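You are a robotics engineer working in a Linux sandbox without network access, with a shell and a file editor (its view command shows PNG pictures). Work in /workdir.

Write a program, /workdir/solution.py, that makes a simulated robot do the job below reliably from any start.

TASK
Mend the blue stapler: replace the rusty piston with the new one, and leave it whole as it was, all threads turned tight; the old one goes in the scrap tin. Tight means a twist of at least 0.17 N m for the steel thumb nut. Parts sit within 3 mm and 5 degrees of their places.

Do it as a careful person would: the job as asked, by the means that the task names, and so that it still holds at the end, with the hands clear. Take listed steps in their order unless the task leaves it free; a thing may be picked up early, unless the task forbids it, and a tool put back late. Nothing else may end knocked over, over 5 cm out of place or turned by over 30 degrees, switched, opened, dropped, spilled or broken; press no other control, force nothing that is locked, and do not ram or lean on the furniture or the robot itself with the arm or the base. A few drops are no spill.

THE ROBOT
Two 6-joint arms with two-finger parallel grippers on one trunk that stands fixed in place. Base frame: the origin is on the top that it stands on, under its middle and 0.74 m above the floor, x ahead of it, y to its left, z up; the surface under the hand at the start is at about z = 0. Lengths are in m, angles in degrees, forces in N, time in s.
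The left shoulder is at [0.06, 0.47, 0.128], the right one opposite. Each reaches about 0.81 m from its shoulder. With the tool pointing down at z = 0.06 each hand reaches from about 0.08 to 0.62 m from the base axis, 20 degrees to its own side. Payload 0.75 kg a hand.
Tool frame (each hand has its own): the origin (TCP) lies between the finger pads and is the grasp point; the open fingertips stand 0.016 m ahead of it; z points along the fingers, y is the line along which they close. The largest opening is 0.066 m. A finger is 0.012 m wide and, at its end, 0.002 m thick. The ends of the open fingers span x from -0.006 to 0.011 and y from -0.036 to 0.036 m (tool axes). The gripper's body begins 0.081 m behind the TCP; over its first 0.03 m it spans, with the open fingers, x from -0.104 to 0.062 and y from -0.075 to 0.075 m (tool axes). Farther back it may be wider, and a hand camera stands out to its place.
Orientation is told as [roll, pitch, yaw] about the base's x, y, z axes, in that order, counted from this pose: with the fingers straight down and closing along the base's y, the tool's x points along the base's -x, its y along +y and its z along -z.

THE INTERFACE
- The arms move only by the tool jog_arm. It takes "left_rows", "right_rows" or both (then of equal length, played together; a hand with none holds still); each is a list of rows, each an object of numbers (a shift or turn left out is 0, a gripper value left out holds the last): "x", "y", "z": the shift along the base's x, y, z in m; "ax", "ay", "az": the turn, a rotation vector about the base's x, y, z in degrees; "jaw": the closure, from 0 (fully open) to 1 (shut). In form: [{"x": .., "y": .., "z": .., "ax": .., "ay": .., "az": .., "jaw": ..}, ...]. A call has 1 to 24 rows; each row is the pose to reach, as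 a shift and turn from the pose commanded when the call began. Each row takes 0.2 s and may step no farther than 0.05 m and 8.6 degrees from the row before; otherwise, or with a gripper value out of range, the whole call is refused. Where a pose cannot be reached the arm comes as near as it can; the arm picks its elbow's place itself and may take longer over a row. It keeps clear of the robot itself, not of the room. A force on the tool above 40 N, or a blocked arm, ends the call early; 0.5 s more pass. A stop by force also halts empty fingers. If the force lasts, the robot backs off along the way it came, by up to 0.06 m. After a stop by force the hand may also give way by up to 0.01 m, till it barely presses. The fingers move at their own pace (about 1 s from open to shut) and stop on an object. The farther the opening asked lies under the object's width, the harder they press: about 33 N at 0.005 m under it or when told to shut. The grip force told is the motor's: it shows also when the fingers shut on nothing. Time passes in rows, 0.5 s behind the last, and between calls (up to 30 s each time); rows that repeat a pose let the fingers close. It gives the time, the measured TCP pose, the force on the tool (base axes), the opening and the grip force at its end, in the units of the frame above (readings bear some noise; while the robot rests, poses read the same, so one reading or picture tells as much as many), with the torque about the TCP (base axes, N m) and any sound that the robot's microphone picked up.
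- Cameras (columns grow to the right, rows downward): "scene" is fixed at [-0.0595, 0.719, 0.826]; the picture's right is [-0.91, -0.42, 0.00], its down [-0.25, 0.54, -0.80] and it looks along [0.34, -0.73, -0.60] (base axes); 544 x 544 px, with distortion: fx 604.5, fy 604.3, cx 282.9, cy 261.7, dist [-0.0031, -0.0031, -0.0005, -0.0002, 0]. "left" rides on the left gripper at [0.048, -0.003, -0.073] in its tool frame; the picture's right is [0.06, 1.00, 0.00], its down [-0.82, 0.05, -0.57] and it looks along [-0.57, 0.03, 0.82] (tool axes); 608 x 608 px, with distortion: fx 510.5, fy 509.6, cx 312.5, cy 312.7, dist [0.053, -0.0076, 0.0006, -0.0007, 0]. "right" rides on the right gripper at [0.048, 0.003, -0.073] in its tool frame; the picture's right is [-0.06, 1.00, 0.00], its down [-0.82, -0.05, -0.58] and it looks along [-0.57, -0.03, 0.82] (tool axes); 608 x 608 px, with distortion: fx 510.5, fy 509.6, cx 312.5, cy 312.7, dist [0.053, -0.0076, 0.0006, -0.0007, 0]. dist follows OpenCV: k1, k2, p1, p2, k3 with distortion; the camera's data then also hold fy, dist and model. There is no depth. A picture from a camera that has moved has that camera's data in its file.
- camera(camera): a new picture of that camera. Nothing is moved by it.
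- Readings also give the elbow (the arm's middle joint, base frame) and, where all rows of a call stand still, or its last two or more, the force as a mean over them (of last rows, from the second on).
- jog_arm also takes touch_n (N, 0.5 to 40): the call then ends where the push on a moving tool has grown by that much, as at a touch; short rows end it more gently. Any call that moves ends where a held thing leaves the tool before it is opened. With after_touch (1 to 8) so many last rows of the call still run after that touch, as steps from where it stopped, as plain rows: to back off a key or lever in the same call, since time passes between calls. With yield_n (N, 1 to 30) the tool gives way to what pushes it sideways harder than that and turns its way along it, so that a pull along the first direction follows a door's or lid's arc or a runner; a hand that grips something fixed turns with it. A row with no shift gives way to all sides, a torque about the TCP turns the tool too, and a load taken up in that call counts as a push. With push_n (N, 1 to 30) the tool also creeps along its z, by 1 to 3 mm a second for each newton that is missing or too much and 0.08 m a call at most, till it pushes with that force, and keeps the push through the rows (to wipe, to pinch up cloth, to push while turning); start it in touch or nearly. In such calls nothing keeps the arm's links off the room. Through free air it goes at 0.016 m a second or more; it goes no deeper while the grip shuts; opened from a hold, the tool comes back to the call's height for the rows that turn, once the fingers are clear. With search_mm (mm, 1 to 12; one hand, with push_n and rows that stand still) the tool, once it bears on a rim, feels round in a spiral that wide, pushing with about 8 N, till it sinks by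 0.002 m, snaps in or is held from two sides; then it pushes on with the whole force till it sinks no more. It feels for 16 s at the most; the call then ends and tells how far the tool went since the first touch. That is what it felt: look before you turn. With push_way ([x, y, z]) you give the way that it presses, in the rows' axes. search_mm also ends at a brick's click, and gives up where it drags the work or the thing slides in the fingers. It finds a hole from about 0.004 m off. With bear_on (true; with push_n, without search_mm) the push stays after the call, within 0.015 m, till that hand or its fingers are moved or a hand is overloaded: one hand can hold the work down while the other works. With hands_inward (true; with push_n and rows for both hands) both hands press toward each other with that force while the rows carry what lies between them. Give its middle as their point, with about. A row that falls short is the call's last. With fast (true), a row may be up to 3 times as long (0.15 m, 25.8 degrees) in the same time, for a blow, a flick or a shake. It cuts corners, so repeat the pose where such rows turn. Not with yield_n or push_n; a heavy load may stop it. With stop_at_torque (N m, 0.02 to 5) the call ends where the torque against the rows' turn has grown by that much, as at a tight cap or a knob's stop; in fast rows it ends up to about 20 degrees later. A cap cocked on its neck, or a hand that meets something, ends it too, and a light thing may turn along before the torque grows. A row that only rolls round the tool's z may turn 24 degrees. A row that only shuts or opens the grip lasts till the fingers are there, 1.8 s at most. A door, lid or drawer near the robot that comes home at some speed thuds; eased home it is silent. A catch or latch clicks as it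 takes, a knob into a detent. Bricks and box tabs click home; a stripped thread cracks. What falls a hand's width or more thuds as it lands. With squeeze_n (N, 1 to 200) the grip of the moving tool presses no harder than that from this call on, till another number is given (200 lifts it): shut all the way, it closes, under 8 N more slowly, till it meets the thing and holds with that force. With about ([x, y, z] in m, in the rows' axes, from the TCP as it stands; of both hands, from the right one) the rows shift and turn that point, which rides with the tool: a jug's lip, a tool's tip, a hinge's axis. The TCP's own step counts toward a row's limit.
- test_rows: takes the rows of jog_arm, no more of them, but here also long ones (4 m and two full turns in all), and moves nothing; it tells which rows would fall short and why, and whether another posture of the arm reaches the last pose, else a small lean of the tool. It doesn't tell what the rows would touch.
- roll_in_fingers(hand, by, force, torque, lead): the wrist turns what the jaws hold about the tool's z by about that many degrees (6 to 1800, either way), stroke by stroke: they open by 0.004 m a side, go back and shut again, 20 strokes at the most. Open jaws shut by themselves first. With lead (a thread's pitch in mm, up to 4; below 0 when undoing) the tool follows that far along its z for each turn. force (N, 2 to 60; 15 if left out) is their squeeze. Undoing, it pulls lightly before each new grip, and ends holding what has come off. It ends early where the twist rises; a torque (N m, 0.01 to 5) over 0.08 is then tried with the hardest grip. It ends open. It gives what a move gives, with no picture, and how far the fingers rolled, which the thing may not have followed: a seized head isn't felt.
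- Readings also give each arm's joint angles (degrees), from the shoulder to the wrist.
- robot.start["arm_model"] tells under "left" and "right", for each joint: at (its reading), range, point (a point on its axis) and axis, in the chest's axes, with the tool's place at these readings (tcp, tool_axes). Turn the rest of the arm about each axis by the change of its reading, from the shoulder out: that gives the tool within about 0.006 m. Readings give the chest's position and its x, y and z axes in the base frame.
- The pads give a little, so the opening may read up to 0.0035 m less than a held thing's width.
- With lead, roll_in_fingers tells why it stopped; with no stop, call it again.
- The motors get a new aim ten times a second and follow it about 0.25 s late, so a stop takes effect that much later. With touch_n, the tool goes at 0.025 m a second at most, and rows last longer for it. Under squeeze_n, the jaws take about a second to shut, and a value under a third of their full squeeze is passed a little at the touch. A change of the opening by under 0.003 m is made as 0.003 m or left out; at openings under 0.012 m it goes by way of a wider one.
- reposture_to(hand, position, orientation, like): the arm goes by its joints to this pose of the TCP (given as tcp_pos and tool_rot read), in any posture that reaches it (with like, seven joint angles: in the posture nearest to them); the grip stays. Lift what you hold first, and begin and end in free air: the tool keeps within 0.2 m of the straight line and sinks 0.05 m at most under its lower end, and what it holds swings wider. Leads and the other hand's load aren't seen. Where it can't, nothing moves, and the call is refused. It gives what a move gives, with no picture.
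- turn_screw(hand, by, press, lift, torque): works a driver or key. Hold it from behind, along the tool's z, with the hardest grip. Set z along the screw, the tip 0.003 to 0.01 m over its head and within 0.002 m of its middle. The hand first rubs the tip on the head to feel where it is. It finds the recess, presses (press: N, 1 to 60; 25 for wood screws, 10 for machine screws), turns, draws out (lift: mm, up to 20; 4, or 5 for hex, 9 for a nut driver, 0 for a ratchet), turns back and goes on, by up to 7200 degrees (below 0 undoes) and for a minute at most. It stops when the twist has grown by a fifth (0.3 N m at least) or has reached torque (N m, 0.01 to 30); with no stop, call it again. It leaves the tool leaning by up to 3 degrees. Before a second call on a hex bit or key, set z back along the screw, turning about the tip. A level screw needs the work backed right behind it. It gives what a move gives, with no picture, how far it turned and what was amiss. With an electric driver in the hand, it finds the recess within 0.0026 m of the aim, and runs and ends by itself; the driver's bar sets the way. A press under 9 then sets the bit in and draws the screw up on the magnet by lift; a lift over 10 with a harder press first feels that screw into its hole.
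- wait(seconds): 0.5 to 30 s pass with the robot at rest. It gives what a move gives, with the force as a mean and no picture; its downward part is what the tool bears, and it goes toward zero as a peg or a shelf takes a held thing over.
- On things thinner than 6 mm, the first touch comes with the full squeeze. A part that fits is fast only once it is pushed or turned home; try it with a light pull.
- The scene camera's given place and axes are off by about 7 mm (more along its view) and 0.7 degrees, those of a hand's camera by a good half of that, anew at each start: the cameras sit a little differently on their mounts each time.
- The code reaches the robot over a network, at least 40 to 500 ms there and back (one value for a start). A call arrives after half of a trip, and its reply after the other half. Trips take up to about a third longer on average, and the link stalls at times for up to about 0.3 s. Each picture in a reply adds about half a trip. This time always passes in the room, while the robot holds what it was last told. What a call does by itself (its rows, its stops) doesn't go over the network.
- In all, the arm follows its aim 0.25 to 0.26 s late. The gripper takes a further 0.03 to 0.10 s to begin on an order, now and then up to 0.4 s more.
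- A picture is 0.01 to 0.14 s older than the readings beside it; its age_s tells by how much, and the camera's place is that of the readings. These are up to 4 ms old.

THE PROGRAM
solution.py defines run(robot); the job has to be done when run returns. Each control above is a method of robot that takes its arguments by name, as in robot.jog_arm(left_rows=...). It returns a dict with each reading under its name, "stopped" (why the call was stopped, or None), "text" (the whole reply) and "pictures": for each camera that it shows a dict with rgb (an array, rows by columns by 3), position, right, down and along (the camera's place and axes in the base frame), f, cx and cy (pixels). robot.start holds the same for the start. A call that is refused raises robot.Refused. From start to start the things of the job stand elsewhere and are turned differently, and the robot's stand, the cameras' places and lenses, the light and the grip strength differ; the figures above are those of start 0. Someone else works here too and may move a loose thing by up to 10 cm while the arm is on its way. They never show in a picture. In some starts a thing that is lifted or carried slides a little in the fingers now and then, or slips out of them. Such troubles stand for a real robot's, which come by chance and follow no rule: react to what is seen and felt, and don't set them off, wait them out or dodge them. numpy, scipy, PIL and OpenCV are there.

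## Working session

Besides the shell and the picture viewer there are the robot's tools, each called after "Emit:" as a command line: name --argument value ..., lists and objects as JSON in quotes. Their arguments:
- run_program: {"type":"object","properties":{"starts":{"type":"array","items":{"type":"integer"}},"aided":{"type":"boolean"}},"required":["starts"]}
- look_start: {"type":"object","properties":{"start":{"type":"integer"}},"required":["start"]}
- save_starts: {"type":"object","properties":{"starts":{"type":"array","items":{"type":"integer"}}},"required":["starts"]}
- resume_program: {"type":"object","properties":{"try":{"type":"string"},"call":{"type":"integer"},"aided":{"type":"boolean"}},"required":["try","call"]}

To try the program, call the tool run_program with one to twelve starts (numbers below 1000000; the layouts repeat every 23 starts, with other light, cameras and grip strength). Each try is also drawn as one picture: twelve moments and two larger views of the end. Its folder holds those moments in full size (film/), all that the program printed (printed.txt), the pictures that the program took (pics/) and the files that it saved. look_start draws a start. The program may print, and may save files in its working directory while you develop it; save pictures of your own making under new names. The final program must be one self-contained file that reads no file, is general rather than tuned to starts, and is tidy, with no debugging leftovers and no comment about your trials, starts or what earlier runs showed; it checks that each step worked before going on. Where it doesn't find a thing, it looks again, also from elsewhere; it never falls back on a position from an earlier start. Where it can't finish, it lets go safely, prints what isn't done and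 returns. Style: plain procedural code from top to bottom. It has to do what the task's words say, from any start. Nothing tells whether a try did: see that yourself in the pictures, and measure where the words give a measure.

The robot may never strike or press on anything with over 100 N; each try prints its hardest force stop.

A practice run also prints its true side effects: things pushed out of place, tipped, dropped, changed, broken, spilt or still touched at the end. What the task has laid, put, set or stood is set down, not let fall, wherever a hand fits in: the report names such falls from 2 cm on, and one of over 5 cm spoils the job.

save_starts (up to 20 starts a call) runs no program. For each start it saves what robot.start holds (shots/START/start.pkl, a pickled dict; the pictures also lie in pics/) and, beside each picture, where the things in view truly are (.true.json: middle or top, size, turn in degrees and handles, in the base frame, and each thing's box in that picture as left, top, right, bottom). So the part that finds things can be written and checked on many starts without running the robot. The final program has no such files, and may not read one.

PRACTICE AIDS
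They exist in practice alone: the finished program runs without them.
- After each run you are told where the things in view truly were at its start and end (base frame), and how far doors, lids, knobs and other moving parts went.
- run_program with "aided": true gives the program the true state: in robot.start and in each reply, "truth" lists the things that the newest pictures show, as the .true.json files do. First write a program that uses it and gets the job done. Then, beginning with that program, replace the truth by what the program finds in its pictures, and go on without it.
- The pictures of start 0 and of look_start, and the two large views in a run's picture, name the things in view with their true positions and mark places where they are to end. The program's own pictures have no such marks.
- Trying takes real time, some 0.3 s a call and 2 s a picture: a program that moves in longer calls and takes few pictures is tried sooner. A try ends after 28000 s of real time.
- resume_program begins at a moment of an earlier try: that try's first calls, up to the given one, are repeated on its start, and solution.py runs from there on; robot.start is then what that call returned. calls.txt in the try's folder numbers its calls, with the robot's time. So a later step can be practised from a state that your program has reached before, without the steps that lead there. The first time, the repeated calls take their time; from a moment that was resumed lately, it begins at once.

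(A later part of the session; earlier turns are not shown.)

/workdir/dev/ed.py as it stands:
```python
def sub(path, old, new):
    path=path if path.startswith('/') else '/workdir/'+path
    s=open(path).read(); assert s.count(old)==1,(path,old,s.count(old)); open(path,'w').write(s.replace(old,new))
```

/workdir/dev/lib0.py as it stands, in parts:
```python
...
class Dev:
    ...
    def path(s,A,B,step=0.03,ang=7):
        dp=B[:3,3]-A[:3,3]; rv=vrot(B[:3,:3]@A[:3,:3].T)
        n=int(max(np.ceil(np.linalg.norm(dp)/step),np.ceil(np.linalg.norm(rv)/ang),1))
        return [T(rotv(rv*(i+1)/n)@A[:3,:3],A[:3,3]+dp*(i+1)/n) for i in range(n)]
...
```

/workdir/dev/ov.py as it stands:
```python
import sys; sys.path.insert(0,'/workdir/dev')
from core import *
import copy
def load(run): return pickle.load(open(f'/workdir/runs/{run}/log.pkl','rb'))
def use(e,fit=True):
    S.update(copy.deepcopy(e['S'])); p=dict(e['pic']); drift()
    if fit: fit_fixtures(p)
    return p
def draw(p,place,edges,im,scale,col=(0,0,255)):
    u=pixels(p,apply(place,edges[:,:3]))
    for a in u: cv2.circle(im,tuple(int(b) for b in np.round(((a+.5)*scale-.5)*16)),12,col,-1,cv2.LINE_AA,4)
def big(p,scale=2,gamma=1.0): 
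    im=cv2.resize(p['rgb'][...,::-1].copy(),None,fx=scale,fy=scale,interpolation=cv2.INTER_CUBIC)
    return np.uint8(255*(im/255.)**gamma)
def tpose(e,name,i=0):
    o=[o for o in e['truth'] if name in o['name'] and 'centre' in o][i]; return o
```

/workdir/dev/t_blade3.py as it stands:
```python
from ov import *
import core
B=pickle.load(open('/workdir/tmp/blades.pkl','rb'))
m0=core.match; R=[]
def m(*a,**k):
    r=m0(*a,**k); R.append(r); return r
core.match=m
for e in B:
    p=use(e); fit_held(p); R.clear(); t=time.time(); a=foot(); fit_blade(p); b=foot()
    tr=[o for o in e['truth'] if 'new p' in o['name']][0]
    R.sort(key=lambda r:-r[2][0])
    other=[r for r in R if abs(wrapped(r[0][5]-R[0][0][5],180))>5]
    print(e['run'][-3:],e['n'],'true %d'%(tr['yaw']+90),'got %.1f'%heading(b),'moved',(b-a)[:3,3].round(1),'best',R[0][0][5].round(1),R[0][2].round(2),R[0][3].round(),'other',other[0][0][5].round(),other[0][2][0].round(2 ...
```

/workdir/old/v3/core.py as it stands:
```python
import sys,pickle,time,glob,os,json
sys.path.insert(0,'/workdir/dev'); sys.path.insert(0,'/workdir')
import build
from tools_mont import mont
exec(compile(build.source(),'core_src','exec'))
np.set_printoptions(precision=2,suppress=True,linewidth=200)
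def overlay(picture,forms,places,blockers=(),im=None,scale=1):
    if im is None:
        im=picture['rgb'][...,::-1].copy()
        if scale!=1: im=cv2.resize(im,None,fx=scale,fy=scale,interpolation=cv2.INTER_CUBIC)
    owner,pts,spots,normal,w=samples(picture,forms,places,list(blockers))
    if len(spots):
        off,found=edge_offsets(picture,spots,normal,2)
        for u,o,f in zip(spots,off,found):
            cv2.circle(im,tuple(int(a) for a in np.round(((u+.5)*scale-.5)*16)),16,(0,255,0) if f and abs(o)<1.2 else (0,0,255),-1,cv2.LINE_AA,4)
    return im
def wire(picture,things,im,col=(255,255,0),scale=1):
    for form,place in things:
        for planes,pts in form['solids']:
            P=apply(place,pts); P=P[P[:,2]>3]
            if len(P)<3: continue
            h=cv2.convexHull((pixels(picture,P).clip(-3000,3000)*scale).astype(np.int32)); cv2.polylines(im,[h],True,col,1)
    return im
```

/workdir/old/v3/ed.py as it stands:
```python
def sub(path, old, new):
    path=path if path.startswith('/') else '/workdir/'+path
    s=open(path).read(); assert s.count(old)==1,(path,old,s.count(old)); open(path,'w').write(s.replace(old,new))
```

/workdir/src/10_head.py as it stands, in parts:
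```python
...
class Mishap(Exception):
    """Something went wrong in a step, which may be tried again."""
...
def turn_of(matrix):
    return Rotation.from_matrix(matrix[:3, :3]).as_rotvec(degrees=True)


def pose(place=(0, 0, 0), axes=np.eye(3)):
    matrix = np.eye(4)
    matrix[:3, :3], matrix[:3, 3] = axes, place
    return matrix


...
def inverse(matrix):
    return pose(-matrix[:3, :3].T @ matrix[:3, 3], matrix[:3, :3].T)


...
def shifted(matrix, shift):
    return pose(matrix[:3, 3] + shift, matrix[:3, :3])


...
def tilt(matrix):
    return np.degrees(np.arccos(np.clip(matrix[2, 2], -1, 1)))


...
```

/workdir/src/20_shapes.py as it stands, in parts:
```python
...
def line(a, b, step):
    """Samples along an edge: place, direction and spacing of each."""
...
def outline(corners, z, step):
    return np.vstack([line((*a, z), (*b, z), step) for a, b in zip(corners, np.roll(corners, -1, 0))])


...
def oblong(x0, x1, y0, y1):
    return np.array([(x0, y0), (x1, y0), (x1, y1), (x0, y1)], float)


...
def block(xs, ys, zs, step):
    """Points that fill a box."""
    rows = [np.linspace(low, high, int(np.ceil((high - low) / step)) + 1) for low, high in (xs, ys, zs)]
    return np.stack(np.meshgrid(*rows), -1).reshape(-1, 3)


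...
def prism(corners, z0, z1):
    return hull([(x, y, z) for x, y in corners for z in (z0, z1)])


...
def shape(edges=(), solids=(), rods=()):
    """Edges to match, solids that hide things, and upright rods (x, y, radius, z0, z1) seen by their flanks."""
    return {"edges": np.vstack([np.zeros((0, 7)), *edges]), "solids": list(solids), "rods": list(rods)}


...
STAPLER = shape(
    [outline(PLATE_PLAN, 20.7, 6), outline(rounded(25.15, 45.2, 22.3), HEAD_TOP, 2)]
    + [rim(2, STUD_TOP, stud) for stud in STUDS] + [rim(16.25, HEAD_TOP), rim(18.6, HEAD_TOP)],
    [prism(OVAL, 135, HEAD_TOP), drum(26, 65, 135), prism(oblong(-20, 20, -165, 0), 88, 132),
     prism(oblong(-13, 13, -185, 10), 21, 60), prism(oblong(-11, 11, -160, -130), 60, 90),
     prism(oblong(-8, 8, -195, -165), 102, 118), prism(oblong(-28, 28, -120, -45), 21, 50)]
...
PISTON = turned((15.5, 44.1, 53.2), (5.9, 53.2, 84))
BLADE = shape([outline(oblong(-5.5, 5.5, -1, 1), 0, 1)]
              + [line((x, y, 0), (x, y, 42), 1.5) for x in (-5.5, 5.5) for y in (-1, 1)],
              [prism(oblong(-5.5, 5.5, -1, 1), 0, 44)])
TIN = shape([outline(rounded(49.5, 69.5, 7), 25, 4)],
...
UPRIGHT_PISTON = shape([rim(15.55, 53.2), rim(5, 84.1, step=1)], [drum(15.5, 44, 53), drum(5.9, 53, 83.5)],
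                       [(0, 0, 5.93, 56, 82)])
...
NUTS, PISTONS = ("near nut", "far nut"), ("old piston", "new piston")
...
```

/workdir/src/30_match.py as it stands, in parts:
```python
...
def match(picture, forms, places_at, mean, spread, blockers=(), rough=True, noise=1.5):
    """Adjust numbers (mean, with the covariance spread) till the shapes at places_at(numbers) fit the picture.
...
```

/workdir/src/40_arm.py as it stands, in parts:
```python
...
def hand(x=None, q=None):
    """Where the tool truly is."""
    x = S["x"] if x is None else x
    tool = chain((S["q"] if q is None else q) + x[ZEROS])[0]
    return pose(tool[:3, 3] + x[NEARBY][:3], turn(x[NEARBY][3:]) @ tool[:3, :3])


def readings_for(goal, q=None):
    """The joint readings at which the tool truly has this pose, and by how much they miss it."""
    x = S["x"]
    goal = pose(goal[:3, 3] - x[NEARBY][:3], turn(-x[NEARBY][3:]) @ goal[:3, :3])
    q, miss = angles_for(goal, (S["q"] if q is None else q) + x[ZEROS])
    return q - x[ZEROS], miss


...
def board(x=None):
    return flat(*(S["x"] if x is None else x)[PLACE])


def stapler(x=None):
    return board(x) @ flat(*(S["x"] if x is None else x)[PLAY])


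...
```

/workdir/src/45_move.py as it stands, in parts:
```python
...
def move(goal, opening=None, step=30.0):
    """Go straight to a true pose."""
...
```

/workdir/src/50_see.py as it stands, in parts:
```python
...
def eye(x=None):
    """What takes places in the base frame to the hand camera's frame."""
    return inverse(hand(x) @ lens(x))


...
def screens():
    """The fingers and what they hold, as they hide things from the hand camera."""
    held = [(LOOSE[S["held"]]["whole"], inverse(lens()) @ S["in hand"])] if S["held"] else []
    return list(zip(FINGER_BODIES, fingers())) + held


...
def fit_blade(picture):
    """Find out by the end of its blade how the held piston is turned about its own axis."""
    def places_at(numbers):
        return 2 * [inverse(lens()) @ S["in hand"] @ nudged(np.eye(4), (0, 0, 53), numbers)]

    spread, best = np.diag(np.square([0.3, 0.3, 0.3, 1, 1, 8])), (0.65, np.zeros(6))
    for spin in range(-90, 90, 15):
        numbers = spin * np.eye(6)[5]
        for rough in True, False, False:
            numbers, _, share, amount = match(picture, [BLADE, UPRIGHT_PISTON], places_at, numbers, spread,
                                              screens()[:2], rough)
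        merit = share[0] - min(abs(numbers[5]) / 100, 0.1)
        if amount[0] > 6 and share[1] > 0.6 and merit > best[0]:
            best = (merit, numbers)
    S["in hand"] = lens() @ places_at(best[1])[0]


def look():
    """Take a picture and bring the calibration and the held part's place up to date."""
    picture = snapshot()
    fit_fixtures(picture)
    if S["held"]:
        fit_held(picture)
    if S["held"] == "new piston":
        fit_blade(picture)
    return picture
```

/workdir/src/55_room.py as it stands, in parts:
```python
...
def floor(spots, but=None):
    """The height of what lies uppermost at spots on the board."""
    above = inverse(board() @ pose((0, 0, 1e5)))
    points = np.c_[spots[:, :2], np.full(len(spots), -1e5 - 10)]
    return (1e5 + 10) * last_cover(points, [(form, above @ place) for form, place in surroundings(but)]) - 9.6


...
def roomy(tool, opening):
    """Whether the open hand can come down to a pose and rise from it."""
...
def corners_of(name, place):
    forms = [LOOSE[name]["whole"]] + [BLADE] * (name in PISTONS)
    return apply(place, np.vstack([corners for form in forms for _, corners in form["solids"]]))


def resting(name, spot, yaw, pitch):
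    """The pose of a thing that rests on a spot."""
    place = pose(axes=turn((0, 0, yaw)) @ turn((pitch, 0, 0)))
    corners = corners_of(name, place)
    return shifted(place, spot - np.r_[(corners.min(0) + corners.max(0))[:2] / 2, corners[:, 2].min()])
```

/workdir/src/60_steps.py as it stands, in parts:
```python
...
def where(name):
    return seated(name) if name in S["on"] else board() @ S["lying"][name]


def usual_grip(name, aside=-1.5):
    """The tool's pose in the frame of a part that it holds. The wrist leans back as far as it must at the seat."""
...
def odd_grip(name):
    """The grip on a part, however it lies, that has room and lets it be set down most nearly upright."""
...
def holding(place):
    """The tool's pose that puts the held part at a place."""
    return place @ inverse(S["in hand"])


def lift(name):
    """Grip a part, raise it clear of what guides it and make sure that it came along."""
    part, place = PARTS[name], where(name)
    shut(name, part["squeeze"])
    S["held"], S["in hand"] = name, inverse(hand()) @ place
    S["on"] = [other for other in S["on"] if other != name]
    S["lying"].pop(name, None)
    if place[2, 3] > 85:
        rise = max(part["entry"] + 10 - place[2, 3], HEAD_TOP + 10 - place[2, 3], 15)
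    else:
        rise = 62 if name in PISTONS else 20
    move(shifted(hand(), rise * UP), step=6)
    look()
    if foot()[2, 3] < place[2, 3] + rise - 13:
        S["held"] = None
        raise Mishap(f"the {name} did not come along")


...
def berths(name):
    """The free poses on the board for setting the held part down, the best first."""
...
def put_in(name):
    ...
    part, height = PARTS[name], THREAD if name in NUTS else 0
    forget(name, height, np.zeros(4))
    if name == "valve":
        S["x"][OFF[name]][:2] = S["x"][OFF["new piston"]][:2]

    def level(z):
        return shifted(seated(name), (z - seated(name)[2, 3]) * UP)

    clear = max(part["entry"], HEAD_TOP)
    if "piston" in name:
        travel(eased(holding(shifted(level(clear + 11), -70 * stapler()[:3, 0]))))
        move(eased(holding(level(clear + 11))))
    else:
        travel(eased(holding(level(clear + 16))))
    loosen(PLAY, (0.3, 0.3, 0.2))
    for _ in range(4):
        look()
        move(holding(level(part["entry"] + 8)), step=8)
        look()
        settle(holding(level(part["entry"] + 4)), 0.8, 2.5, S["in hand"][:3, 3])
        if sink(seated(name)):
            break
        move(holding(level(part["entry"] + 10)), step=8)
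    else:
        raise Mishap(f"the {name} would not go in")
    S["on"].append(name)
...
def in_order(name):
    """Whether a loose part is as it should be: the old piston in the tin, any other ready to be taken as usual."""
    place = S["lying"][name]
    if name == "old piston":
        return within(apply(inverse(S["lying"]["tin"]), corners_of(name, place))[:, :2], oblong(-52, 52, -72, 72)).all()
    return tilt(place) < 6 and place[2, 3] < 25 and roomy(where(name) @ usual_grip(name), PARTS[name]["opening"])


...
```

View /workdir/tmp/a.png

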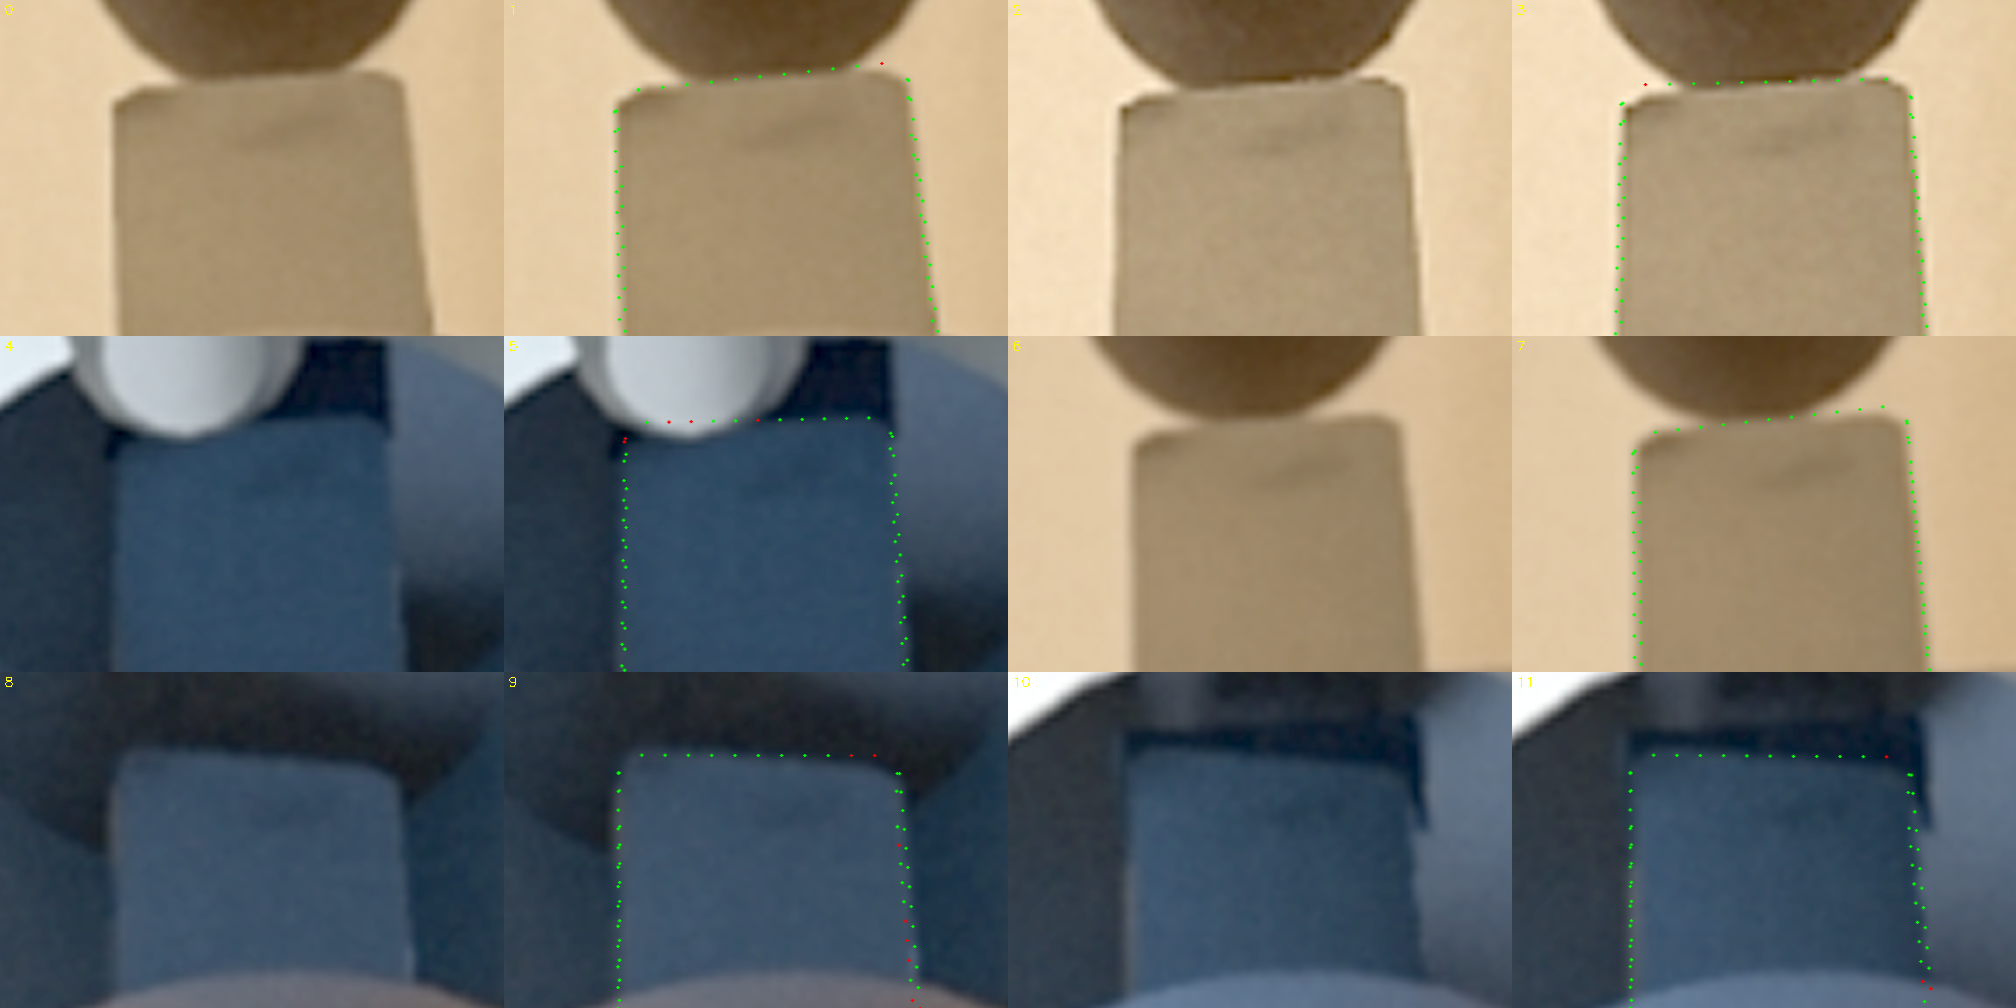

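```bash
cd /workdir; python3 - <<'E'
import sys; sys.path.insert(0,'dev')
from ed import sub
sub('src/20_shapes.py','''BLADE = shape([outline(oblong(-5.5, 5.5, -1, 1), 0, 1)]
              + [line((x, y, 0), (x, y, 42), 1.5) for x in (-5.5, 5.5) for y in (-1, 1)],
              [prism(oblong(-5.5, 5.5, -1, 1), 0, 44)])''','''BLADE = shape([line((-4.8, y, 0), (4.8, y, 0), 0.7) for y in (-1, 1)]
              + [line((x, 0, 0), (x, 0, 42), 1.5) for x in (-5.5, 5.5)], [prism(oblong(-5.3, 5.3, -1, 1), 0, 44)])''')
sub('src/50_see.py','''        for rough in True, False, False:
            numbers, _, share, amount = match(picture, [BLADE, UPRIGHT_PISTON], places_at, numbers, spread,
                                              screens()[:2], rough)''','''        for rough in True, False:
            numbers, _, share, amount = match(picture, [BLADE, UPRIGHT_PISTON], places_at, numbers, spread,
                                              screens()[:2] + [(STAPLER, eye() @ stapler())], rough, 0.7)''')
sub('src/60_steps.py','rise = 62 if name in PISTONS else 20','rise = 55 if name in PISTONS else 20')
E
cd dev; python3 t_blade3.py | awk '{printf "%s/%s %s:%s  ", $1,$2,$4,$6; if (NR%6==0) print ""}'
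```

```text
rt5/253 0:-0.4  rt5/258 0:0.0  rt5/261 0:-0.2  t13/256 0:2.7  t13/261 0:-0.8  t13/264 0:0.6  
101/257 0:-0.3  101/262 0:-1.1  101/265 0:-0.4  102/254 0:0.3  102/259 0:1.3  102/262 0:0.8  
103/264 0:-1.5  103/269 -1:-1.5  103/272 0:-1.0  104/261 0:0.6  104/266 0:0.2  104/269 0:0.3  
105/254 0:1.1  105/259 -1:-0.3  105/262 0:0.2  106/255 0:-0.1  106/260 0:0.2  106/263 0:-0.0  
107/250 0:0.3  107/255 0:0.1  107/258 0:0.5  108/248 0:-0.3  108/253 0:0.0  108/256 0:0.0  
109/257 0:-2.4  109/262 0:0.7  109/265 0:0.8  110/251 0:-0.2  110/256 -9:-7.0  110/259 -9:-0.3  
111/254 0:-0.5  111/259 0:-0.0  111/262 0:0.1  112/247 0:0.1  112/252 0:-0.2  112/255 0:0.1  
```

```bash
cd /workdir; python3 - <<'E'
import sys; sys.path.insert(0,'dev')
from ed import sub
sub('src/50_see.py','''    if S["held"] == "new piston":
        fit_blade(picture)
    return picture''','''    if S["held"] == "new piston" and blade:
        fit_blade(picture)
    return picture''')
sub('src/50_see.py','def look():','def look(blade=False):')
sub('src/60_steps.py','''    move(shifted(hand(), rise * UP), step=6)
    look()
''','''    move(shifted(hand(), rise * UP), step=6)
    look(blade=True)
''')
sub('src/60_steps.py','''    clear = max(part["entry"], HEAD_TOP)
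    if "piston" in name:''','''    clear = max(part["entry"], HEAD_TOP)
    if np.linalg.norm(turn_of(usual_grip(name) @ S["in hand"])) > 25:
        raise Mishap(f"the {name} lies askew in the fingers")
    if name in PISTONS:''')
sub('src/60_steps.py','''    for _ in range(4):
        look()
        move(holding(level(part["entry"] + 8)), step=8)''','''    for attempt in range(4):
        look(blade=attempt == 0)
        move(holding(level(part["entry"] + 8)), step=8)''')
E
cat > dev/t_plan.py <<'E'
from ov import *
import core
def setup(run,ck):
    st,n=pickle.load(open(f'/workdir/runs/{run}/ck_{ck}.pkl','rb')); S.update(copy.deepcopy(st))
def desc(tool):
    q=readings_for(tool,READY)[0]; return 'slant %2.0f%s q %s'%(180-tilt(tool),'+' if tool[2,0]<0 else '-',q[3:].round().astype(int))
def sim(name,place):
    S['lying'][name]=place; t=time.time(); out=[]
    for k in range(5):
        if in_order(name): out.append('OK'); break
        try: g=odd_grip(name)
        except Unfinished: out.append('NO GRIP'); break
        tool=where(name)@g; S['in hand']=inverse(g); del S['lying'][name]; S['held']=name
        p=next((p for p in berths(name) if roomy(holding(board()@p),PARTS[name]['opening'])),None)
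        if p is None: out.append(desc(tool)+' NO BERTH'); S['held']=None; break
        out.append(desc(tool)+' > %s %.0f '%(p[:2,3].round().astype(int),tilt(p))+desc(holding(board()@p))); S['held']=None
        S['lying'][name]=p if tilt(p)>1 or name in('cover','new piston') else pose(p[:3,3])
    else: out.append('LOOP')
    return out,time.time()-t
if __name__=='__main__':
    rng=np.random.default_rng(int(sys.argv[1]))
    for k in range(int(sys.argv[2])):
        run=['026_start101','026_start105'][k%2]; setup(run,'s3')
        name=rng.choice(['near nut','far nut','valve','cover','old piston','new piston'])
        if name in S['on']: S['on'].remove(name)
        S['lying'].pop(name,None)
        while True:
            spot=np.array([rng.uniform(-210,-65),rng.uniform(-250,120),0]); spot[2]=floor(spot[None])[0]
            pitch=rng.choice(LOOSE[name]['rests']); yaw=rng.uniform(-180,180) if pitch%180 or name=='cover' else 0
            p=resting(name,spot,yaw,pitch); c=corners_of(name,p)
            if np.ptp(floor(block(*zip(c.min(0)[:2],c.max(0)[:2]),(0,0),3)))<1: break
        out,t=sim(name,p); print(run[-3:],name,spot.round().astype(int),'yaw %.0f pitch %d'%(yaw,pitch),'%.0fs'%t,' | '.join(out))
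E
cd dev; timeout 550 python3 t_plan.py 0 24
```

```text
101 new piston [-92  88  12] yaw 83 pitch 108 2s slant  2- q [  2  80 -97] NO BERTH
105 cover [-131   96   12] yaw -179 pitch 0 0s slant  0- q [ -2  83 -17] > [-120   20] 0 slant  0- q [ -2  69 -20] | OK
101 old piston [-65 113  12] yaw 54 pitch 72 0s slant  3- q [  1  91 -71] > [ -95 -244] 72 slant  3- q [  1  55 -44] | OK
105 old piston [-195  -17    0] yaw 154 pitch 108 1s NO GRIP
101 valve [-120  118   12] yaw -14 pitch 90 0s slant 35+ q [ 4 24  4] > [-120 -165] 90 slant 35+ q [ 64  29 -93] | slant 40- q [80 31 68] > [-120 -175] 0 slant 50+ q [  89   46 -137] | OK
105 new piston [-68 104  12] yaw 170 pitch 72 3s slant 20+ q [-16  69   0] NO BERTH
101 near nut [-81  54  12] yaw 0 pitch 0 1s slant 10- q [  -6   65 -113] > [-120 -120] 0 slant 10- q [  0  65 -15] | OK
105 valve [-146   94   12] yaw 0 pitch 180 1s slant 50- q [-50  91 -67] > [-120 -185] 90 slant 40+ q [  68   33 -112] | slant 40- q [-18  93 -18] > [-120 -175] 0 slant 50+ q [  77   48 -136] | OK
101 near nut [-208   30    0] yaw 0 pitch 0 0s slant  0- q [ 4 64 57] > [-120 -120] 0 slant  0- q [  4  54 -19] | OK
105 near nut [-200 -123    0] yaw 0 pitch 0 0s OK
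101 valve [-93 -43  12] yaw -31 pitch 90 1s NO GRIP
105 far nut [-156  -46   12] yaw 0 pitch 180 1s slant 50- q [-73  51 -49] > [-120  -77] 90 slant 40+ q [  71   24 -100] | slant 45- q [-17 114 -18] > [-120  -70] 0 slant 45+ q [-98  23 125] | OK
101 far nut [ -87 -196   12] yaw -34 pitch 90 1s NO GRIP
105 near nut [-204   54    0] yaw 0 pitch 180 2s slant 40+ q [ 60  25 -86] > [-126 -113] 90 slant 50- q [-38  89 -35] | slant  0- q [ -2  55 -68] > [-120 -113] 90 slant  0- q [ -2  55 -28] | slant 40+ q [  73   28 -108] > [-120 -120] 0 slant 50- q [-61  63 -42] | OK
101 old piston [-201 -109    0] yaw -4 pitch 72 0s slant  2+ q [ 4 49 -3] > [ -95 -244] 72 slant  2+ q [  6  53 -51] | OK
105 valve [-82 -61  12] yaw 178 pitch 90 1s NO GRIP
101 valve [-71  93  12] yaw 0 pitch 180 1s slant 40- q [ -46   28 -103] > [-118 -185] 90 slant 50+ q [  88   46 -135] | slant 40- q [-13  90 -16] > [-120 -175] 0 slant 50+ q [  89   46 -137] | OK
105 old piston [-123  106   12] yaw -154 pitch 72 0s slant  8+ q [  3  83 -43] > [ -95 -326] 72 slant  8+ q [  6  47 -57] | OK
101 cover [-99  89  12] yaw -154 pitch 0 0s slant  0- q [  4  80 -39] > [-120   20] 0 slant  0- q [  4  68 -13] | OK
105 near nut [-200   71    0] yaw 0 pitch 180 2s slant 40+ q [  30  109 -122] > [-126 -113] 90 slant 50- q [-38  89 -35] | slant  0- q [ -2  55 -68] > [-120 -113] 90 slant  0- q [ -2  55 -28] | slant 40+ q [  73   28 -108] > [-120 -120] 0 slant 50- q [-61  63 -42] | OK
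101 cover [-69 -64  12] yaw 91 pitch 90 0s slant 10- q [  -7   60 -104] > [-120   32] 90 slant 10- q [  1  87 -11] | slant 45- q [79 19 91] > [-120   20] 0 slant 45+ q [-25 118 143] | OK
105 cover [-80 -34  12] yaw 76 pitch 90 1s slant  5+ q [-7 68 81] > [-120    8] 90 slant  5+ q [  0  67 -21] | slant  0- q [ -2  74 -20] > [-120    8] 90 slant  0- q [ -2  74 -20] | slant  0- q [ -2  74 -20] > [-120    8] 90 slant  0- q [ -2  74 -20] | slant  0- q [ -2  74 -20] > [-120    8] 90 slant  0- q [ -2  74 -20] | slant  0- q [ -2  74 -20] > [-120    8] 90 slant  0- q [ -2  74 -20] | LOOP
101 near nut [-92 119  12] yaw -54 pitch 90 1s slant 35+ q [-33  44  72] > [-120 -113] 90 slant 35+ q [ 67  23 -88] | slant 40+ q [  86   24 -108] > [-120 -120] 0 slant 50- q [-51  68 -37] | OK
105 old piston [-66  92  12] yaw 32 pitch 72 0s slant 23- q [-26  81 -47] > [ -95 -244] 72 slant 18- q [-17  64 -37] | OK
```

```bash
cd /workdir; ls; wc -l src/*.py dev/*.py; ls runs | tail -30
```

```text
__pycache__
dev
old
pics
runs
shots
solution.py
src
start0
tmp
tools_mont.py
    80 src/10_head.py
   153 src/20_shapes.py
   176 src/30_match.py
   115 src/40_arm.py
   184 src/45_move.py
   141 src/50_see.py
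    42 src/55_room.py
   108 src/57_search.py
   403 src/60_steps.py
    31 dev/an_err.py
    20 dev/an_fing.py
    21 dev/an_fric.py
    13 dev/an_steps.py
    13 dev/an_steps2.py
    14 dev/an_steps3.py
     9 dev/an_steps4.py
    33 dev/ba.py
   108 dev/ba2.py
     5 dev/build.py
    55 dev/common.py
    24 dev/core.py
     3 dev/ed.py
    44 dev/fit_fing.py
    28 dev/fit_head.py
     6 dev/full.py
    36 dev/geo0.py
    35 dev/harness.py
    81 dev/lib0.py
    16 dev/ov.py
    36 dev/shapefit.py
    11 dev/t_blade.py
    16 dev/t_blade2.py
    13 dev/t_blade3.py
    12 dev/t_blade4.py
     6 dev/t_board.py
    22 dev/t_body.py
    19 dev/t_cal.py
    22 dev/t_held.py
    18 dev/t_mount.py
    32 dev/t_plan.py
     5 dev/tr.py
  2209 total
012_start5
012_start7
013_start0
014_start0
015_start0
015_start13
016_start13
017_start0
018_start0
019_start0
020_start0
021_start0
022_start0
023_start0
024_start13
024_start5
025_start13
025_start5
026_start101
026_start102
026_start103
026_start104
026_start105
026_start106
026_start107
026_start108
026_start109
026_start110
026_start111
026_start112
```

```bash
cd /workdir; cat src/10_head.py src/20_shapes.py
```

```text
"""Mend the blue stapler: change its piston and put it together again, with the right arm.

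Lengths are in mm and angles in degrees, except where the robot is spoken to.
The hand camera is matched against the edges of the known things. That tells where they
are, and it calibrates the arm's joints and the camera's mount as the work goes on.
"""
import cv2
import numpy as np
from scipy.spatial import ConvexHull
from scipy.spatial.transform import Rotation

S = {}  # all that is known in this run
UP = np.array([0.0, 0.0, 1.0])


class Mishap(Exception):
    """Something went wrong in a step, which may be tried again."""


class Unfinished(Exception):
    """A step cannot be done."""


# ---------------------------------------------------------------- poses

def turn(vector):
    return cv2.Rodrigues(np.radians(np.asarray(vector, float)))[0]


def turn_of(matrix):
    return Rotation.from_matrix(matrix[:3, :3]).as_rotvec(degrees=True)


def pose(place=(0, 0, 0), axes=np.eye(3)):
    matrix = np.eye(4)
    matrix[:3, :3], matrix[:3, 3] = axes, place
    return matrix


def small(six):
    return pose(six[:3], turn(six[3:]))


def flat(x, y, yaw, z=0.0):
    return pose((x, y, z), turn((0, 0, yaw)))


def inverse(matrix):
    return pose(-matrix[:3, :3].T @ matrix[:3, 3], matrix[:3, :3].T)


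def apply(matrix, points):
    return np.asarray(points, float) @ matrix[:3, :3].T + matrix[:3, 3]


def shifted(matrix, shift):
    return pose(matrix[:3, 3] + shift, matrix[:3, :3])


def unit(vectors):
    return vectors / (np.linalg.norm(vectors, axis=-1, keepdims=True) + 1e-12)


def heading(matrix):
    return np.degrees(np.arctan2(matrix[1, 0], matrix[0, 0]))


def tilt(matrix):
    return np.degrees(np.arccos(np.clip(matrix[2, 2], -1, 1)))


def wrapped(angle, period=360.0):
    return (angle + period / 2) % period - period / 2


def tool_axes(yaw, lean=0.0, roll=0.0):
    """Fingers down and closing across the heading yaw, with the wrist leaning back by lean."""
    return turn((0, 0, yaw)) @ turn((0, -lean, 0)) @ turn((roll, 0, 0)) @ np.diag([-1.0, 1.0, -1.0])


# ---------------------------------------------------------------- shapes of the things

def line(a, b, step):
    """Samples along an edge: place, direction and spacing of each."""
    a, b = np.array(a, float), np.array(b, float)
    length = np.linalg.norm(b - a)
    count = max(int(length / step), 2)
    share = (np.arange(count)[:, None] + 1) / (count + 1)
    return np.c_[a + share * (b - a), np.tile((b - a) / length, (count, 1)), np.full(count, length / count)]


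def outline(corners, z, step):
    return np.vstack([line((*a, z), (*b, z), step) for a, b in zip(corners, np.roll(corners, -1, 0))])


def rim(radius, z, middle=(0, 0), step=1.5):
    count = max(int(2 * np.pi * radius / step), 12)
    angle = np.arange(count) * 2 * np.pi / count
    c, s, one = np.cos(angle), np.sin(angle), np.ones(count)
    return np.c_[middle[0] + radius * c, middle[1] + radius * s, z * one, -s, c, 0 * one,
                 2 * np.pi * radius / count * one]


def oblong(x0, x1, y0, y1):
    return np.array([(x0, y0), (x1, y0), (x1, y1), (x0, y1)], float)


def rounded(half_x, half_y, radius):
    angle = np.radians(np.linspace(0, 90, 7))
    quarter = np.c_[half_x + radius * (np.cos(angle) - 1), half_y + radius * (np.sin(angle) - 1)]
    return np.vstack([quarter, quarter[::-1] * (-1, 1), -quarter, quarter[::-1] * (1, -1)])


def block(xs, ys, zs, step):
    """Points that fill a box."""
    rows = [np.linspace(low, high, int(np.ceil((high - low) / step)) + 1) for low, high in (xs, ys, zs)]
    return np.stack(np.meshgrid(*rows), -1).reshape(-1, 3)


def hull(points):
    """A convex solid: its planes and its corners."""
    found = ConvexHull(points)
    return np.unique(found.equations.round(6), axis=0), np.asarray(points, float)[found.vertices]


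def prism(corners, z0, z1):
    return hull([(x, y, z) for x, y in corners for z in (z0, z1)])


def drum(radius, z0, z1, middle=(0, 0)):
    return prism(rim(radius, 0, middle, radius / 2.6)[:, :2], z0, z1)


def shape(edges=(), solids=(), rods=()):
    """Edges to match, solids that hide things, and upright rods (x, y, radius, z0, z1) seen by their flanks."""
    return {"edges": np.vstack([np.zeros((0, 7)), *edges]), "solids": list(solids), "rods": list(rods)}


def turned(*drums, bore=None):
    """A round part, made of drums (radius, z0, z1) one above the other."""
    rims = [rim(radius, z) for radius, *ends in drums for z in ends]
    holes = [rim(bore, z) for z in (drums[0][1], drums[-1][2])] if bore else []
    return shape(rims + holes, [drum(*part) for part in drums], [(0, 0, *part) for part in drums])


BOARD_TOP, BLOCK_TOP, HEAD_TOP, COVER_TOP, STUD_TOP = 12.0, 62.0, 157.0, 181.0, 193.0
STUDS = [(0.0, 34.1), (0.0, -34.1)]
HOLES = [(40.0, -259.0), (40.0, -331.0)]
QUARTER = [(26.0, 25.0), (23.3, 35.0), (16.0, 42.3), (6.0, 45.0)]
HALF = QUARTER + [(-x, y) for x, y in QUARTER[::-1]]
OVAL = np.array(HALF + [(-x, -y) for x, y in HALF])
STOPS = ([oblong(x - 5.7, x + 5.7, y - 9.7, y + 9.7) for x in (-62.5, 62.5) for y in (18.5, -128.5)]
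         + [oblong(x - 9.7, x + 9.7, y - 5.7, y + 5.7) for x in (-18.6, 18.6) for y in (62.5, -172.5)])
BOARD_PLAN, BLOCK_PLAN, PLATE_PLAN = oblong(-170, 130, -390, 290), oblong(20, 60, -351, -239), oblong(-54.2, 54.2, -165, 55)

# The board and the stapler have their origin on the table, under the bore; y runs from the handle to the nose.
BOARD = shape(
    [outline(BOARD_PLAN, BOARD_TOP, 10), outline(BLOCK_PLAN, BLOCK_TOP, 3), rim(7.4, BLOCK_TOP, HOLES[1], 3)]
    + [outline(stop, 23.8, 3) for stop in STOPS],
    [prism(BLOCK_PLAN, BOARD_TOP, BLOCK_TOP)])
STAPLER = shape(
    [outline(PLATE_PLAN, 20.7, 6), outline(rounded(25.15, 45.2, 22.3), HEAD_TOP, 2)]
    + [rim(2, STUD_TOP, stud) for stud in STUDS] + [rim(16.25, HEAD_TOP), rim(18.6, HEAD_TOP)],
    [prism(OVAL, 135, HEAD_TOP), drum(26, 65, 135), prism(oblong(-20, 20, -165, 0), 88, 132),
     prism(oblong(-13, 13, -185, 10), 21, 60), prism(oblong(-11, 11, -160, -130), 60, 90),
     prism(oblong(-8, 8, -195, -165), 102, 118), prism(oblong(-28, 28, -120, -45), 21, 50)]
    + [drum(2.7, HEAD_TOP, STUD_TOP, stud) for stud in STUDS],
    [(*stud, *part) for stud in STUDS for part in ((2.73, 160, 175), (2.9, 180, 190))])
GROUND = shape(solids=[prism(oblong(-600, 600, -700, 700), -20, 0), prism(BOARD_PLAN, 0, BOARD_TOP),
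                       prism(PLATE_PLAN, BOARD_TOP, 20.7), prism(oblong(150, 600, -700, 700), 0, 260)]
               + [prism(stop, BOARD_TOP, 23.8) for stop in STOPS])  # with a wall where the leaflet stands
TRUNK = shape(solids=[drum(55, 0, 700)])

# The loose things have their origin in the middle of their foot. An upright one is matched by its upper edges.
COVER = shape([outline(OVAL, 24, 2), outline(OVAL, 0, 2)], [prism(OVAL, 0, 24)])
VALVE = turned((16, 0, 7), (18.85, 7, 19.05), bore=6.7)
NUT = turned((7, 0, 4), (11.9, 4, 14.1), bore=3.25)
PISTON = turned((15.5, 44.1, 53.2), (5.9, 53.2, 84))
BLADE = shape([line((-4.8, y, 0), (4.8, y, 0), 0.7) for y in (-1, 1)]
              + [line((x, 0, 0), (x, 0, 42), 1.5) for x in (-5.5, 5.5)], [prism(oblong(-5.3, 5.3, -1, 1), 0, 44)])
TIN = shape([outline(rounded(49.5, 69.5, 7), 25, 4)],
            [prism(oblong(-50, 50, -70, 70), 0, 4)] + [prism(oblong(x - 2, x + 2, -70, 70), 0, 24) for x in (-48, 48)]
            + [prism(oblong(-50, 50, y - 2, y + 2), 0, 24) for y in (-68, 68)])
UPRIGHT_COVER = shape([outline(OVAL, 24, 2)], [prism(OVAL * 1.03, 0, 24)])
UPRIGHT_VALVE = shape([rim(18.85, 19.05), rim(6.7, 19.05)], [drum(19.3, 6, 19)])
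UPRIGHT_NUT = shape([rim(11.9, 14.1), rim(3.25, 14.1)], [drum(12.3, 4, 14)])
UPRIGHT_PISTON = shape([rim(15.55, 53.2), rim(5, 84.1, step=1)], [drum(15.5, 44, 53), drum(5.9, 53, 83.5)],
                       [(0, 0, 5.93, 56, 82)])

# For each loose thing: its two shapes, the height of its middle, and the pitches at which it comes to rest.
NUTS, PISTONS = ("near nut", "far nut"), ("old piston", "new piston")
LOOSE = {name: dict(zip(("upright", "whole", "middle", "rests"), row)) for names, *row in (
    (NUTS, UPRIGHT_NUT, NUT, 9, (0, 90, 180)),
    (["cover"], UPRIGHT_COVER, COVER, 12, (0, 90, 180)),
    (["valve"], UPRIGHT_VALVE, VALVE, 13, (0, 90, 180)),
    (PISTONS, UPRIGHT_PISTON, PISTON, 72, (72, 108)),
    (["tin"], TIN, TIN, 12, (0,))) for name in names}

# For each part: where its foot sits, the height of its foot when it first meets what guides it there,
# how far over its foot the fingertips take it, and its width there, with the opening and squeeze for it.
PARTS = {name: dict(zip(("seat", "entry", "tips", "width", "opening", "squeeze"), row)) for name, *row in (
    ("near nut", (*STUDS[1], COVER_TOP), STUD_TOP, 4.5, 24.3, 34, 20),
    ("far nut", (*STUDS[0], COVER_TOP), STUD_TOP, 4.5, 24.3, 34, 20),
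    ("cover", (0, 0, HEAD_TOP), STUD_TOP, 8, 51.5, 66, 25),
    ("valve", (0, 0, 150), 174, 9.5, 37.2, 50, 20),
    ("old piston", (0, 0, 90), 132, 70, 10.4, 24, 200),
    ("new piston", (0, 0, 90), 132, 71.5, 10.4, 22, 200))}
THREAD = 6.0  # how far a nut rises till it is free; one turn is one mm


def finger_shape(side):
    """One finger of the shut hand, in the tool's frame."""
    mirror = np.array([1, side, 1])
    back, front = np.array([-1.6, 0, 16.3]), np.array([8.0, 0.1, 16.5])
    edges = [line(a * mirror, b * mirror, 2) for a, b in
             ((back, front), (back, np.array([-23.9, 6.3, -45])), (np.array([8.6, 2.4, 15]), np.array([16.4, 20.6, -25])))]
    body = np.array([(-2.2, -0.4, 16.8), (8.5, -0.4, 16.8), (-2.2, 2.5, 16.8), (9, 2.8, 16.8),
                     (-14, -0.4, -60), (30, -0.4, -60), (-14, 16, -60), (32, 16, -60)])
    slide = np.array([(x, y, z) for x in (-14, 18) for y in (3, 70) for z in (-70, -38)])
    return shape(edges), shape(solids=[hull(body * mirror), hull(slide * mirror)])


FINGER_EDGES, FINGER_BODIES = zip(finger_shape(-1), finger_shape(1))

# Points all over a finger of the shut hand, and over the gripper's rail, bracket, camera and wrist.
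FINGER_POINTS = np.vstack([
    block((-2 - 0.36 * k, 8.5 + 0.19 * k), (0, 2.5 + 0.45 * k), (16.5 - k, 16.5 - k), 4 + k / 8)
    for k in (0, 4, 8, 12, 17, 22, 28, 35, 43, 52, 62, 72, 82)])
BODY_POINTS = np.vstack([block(*ranges, 14) for ranges in (
    ((-35, 45), (-75, 75), (-111, -70)), ((-104, -35), (-28, 28), (-140, -95)),
    ((34, 62), (-18, 18), (-111, -60)), ((-35, 35), (-35, 35), (-240, -111)))])
```

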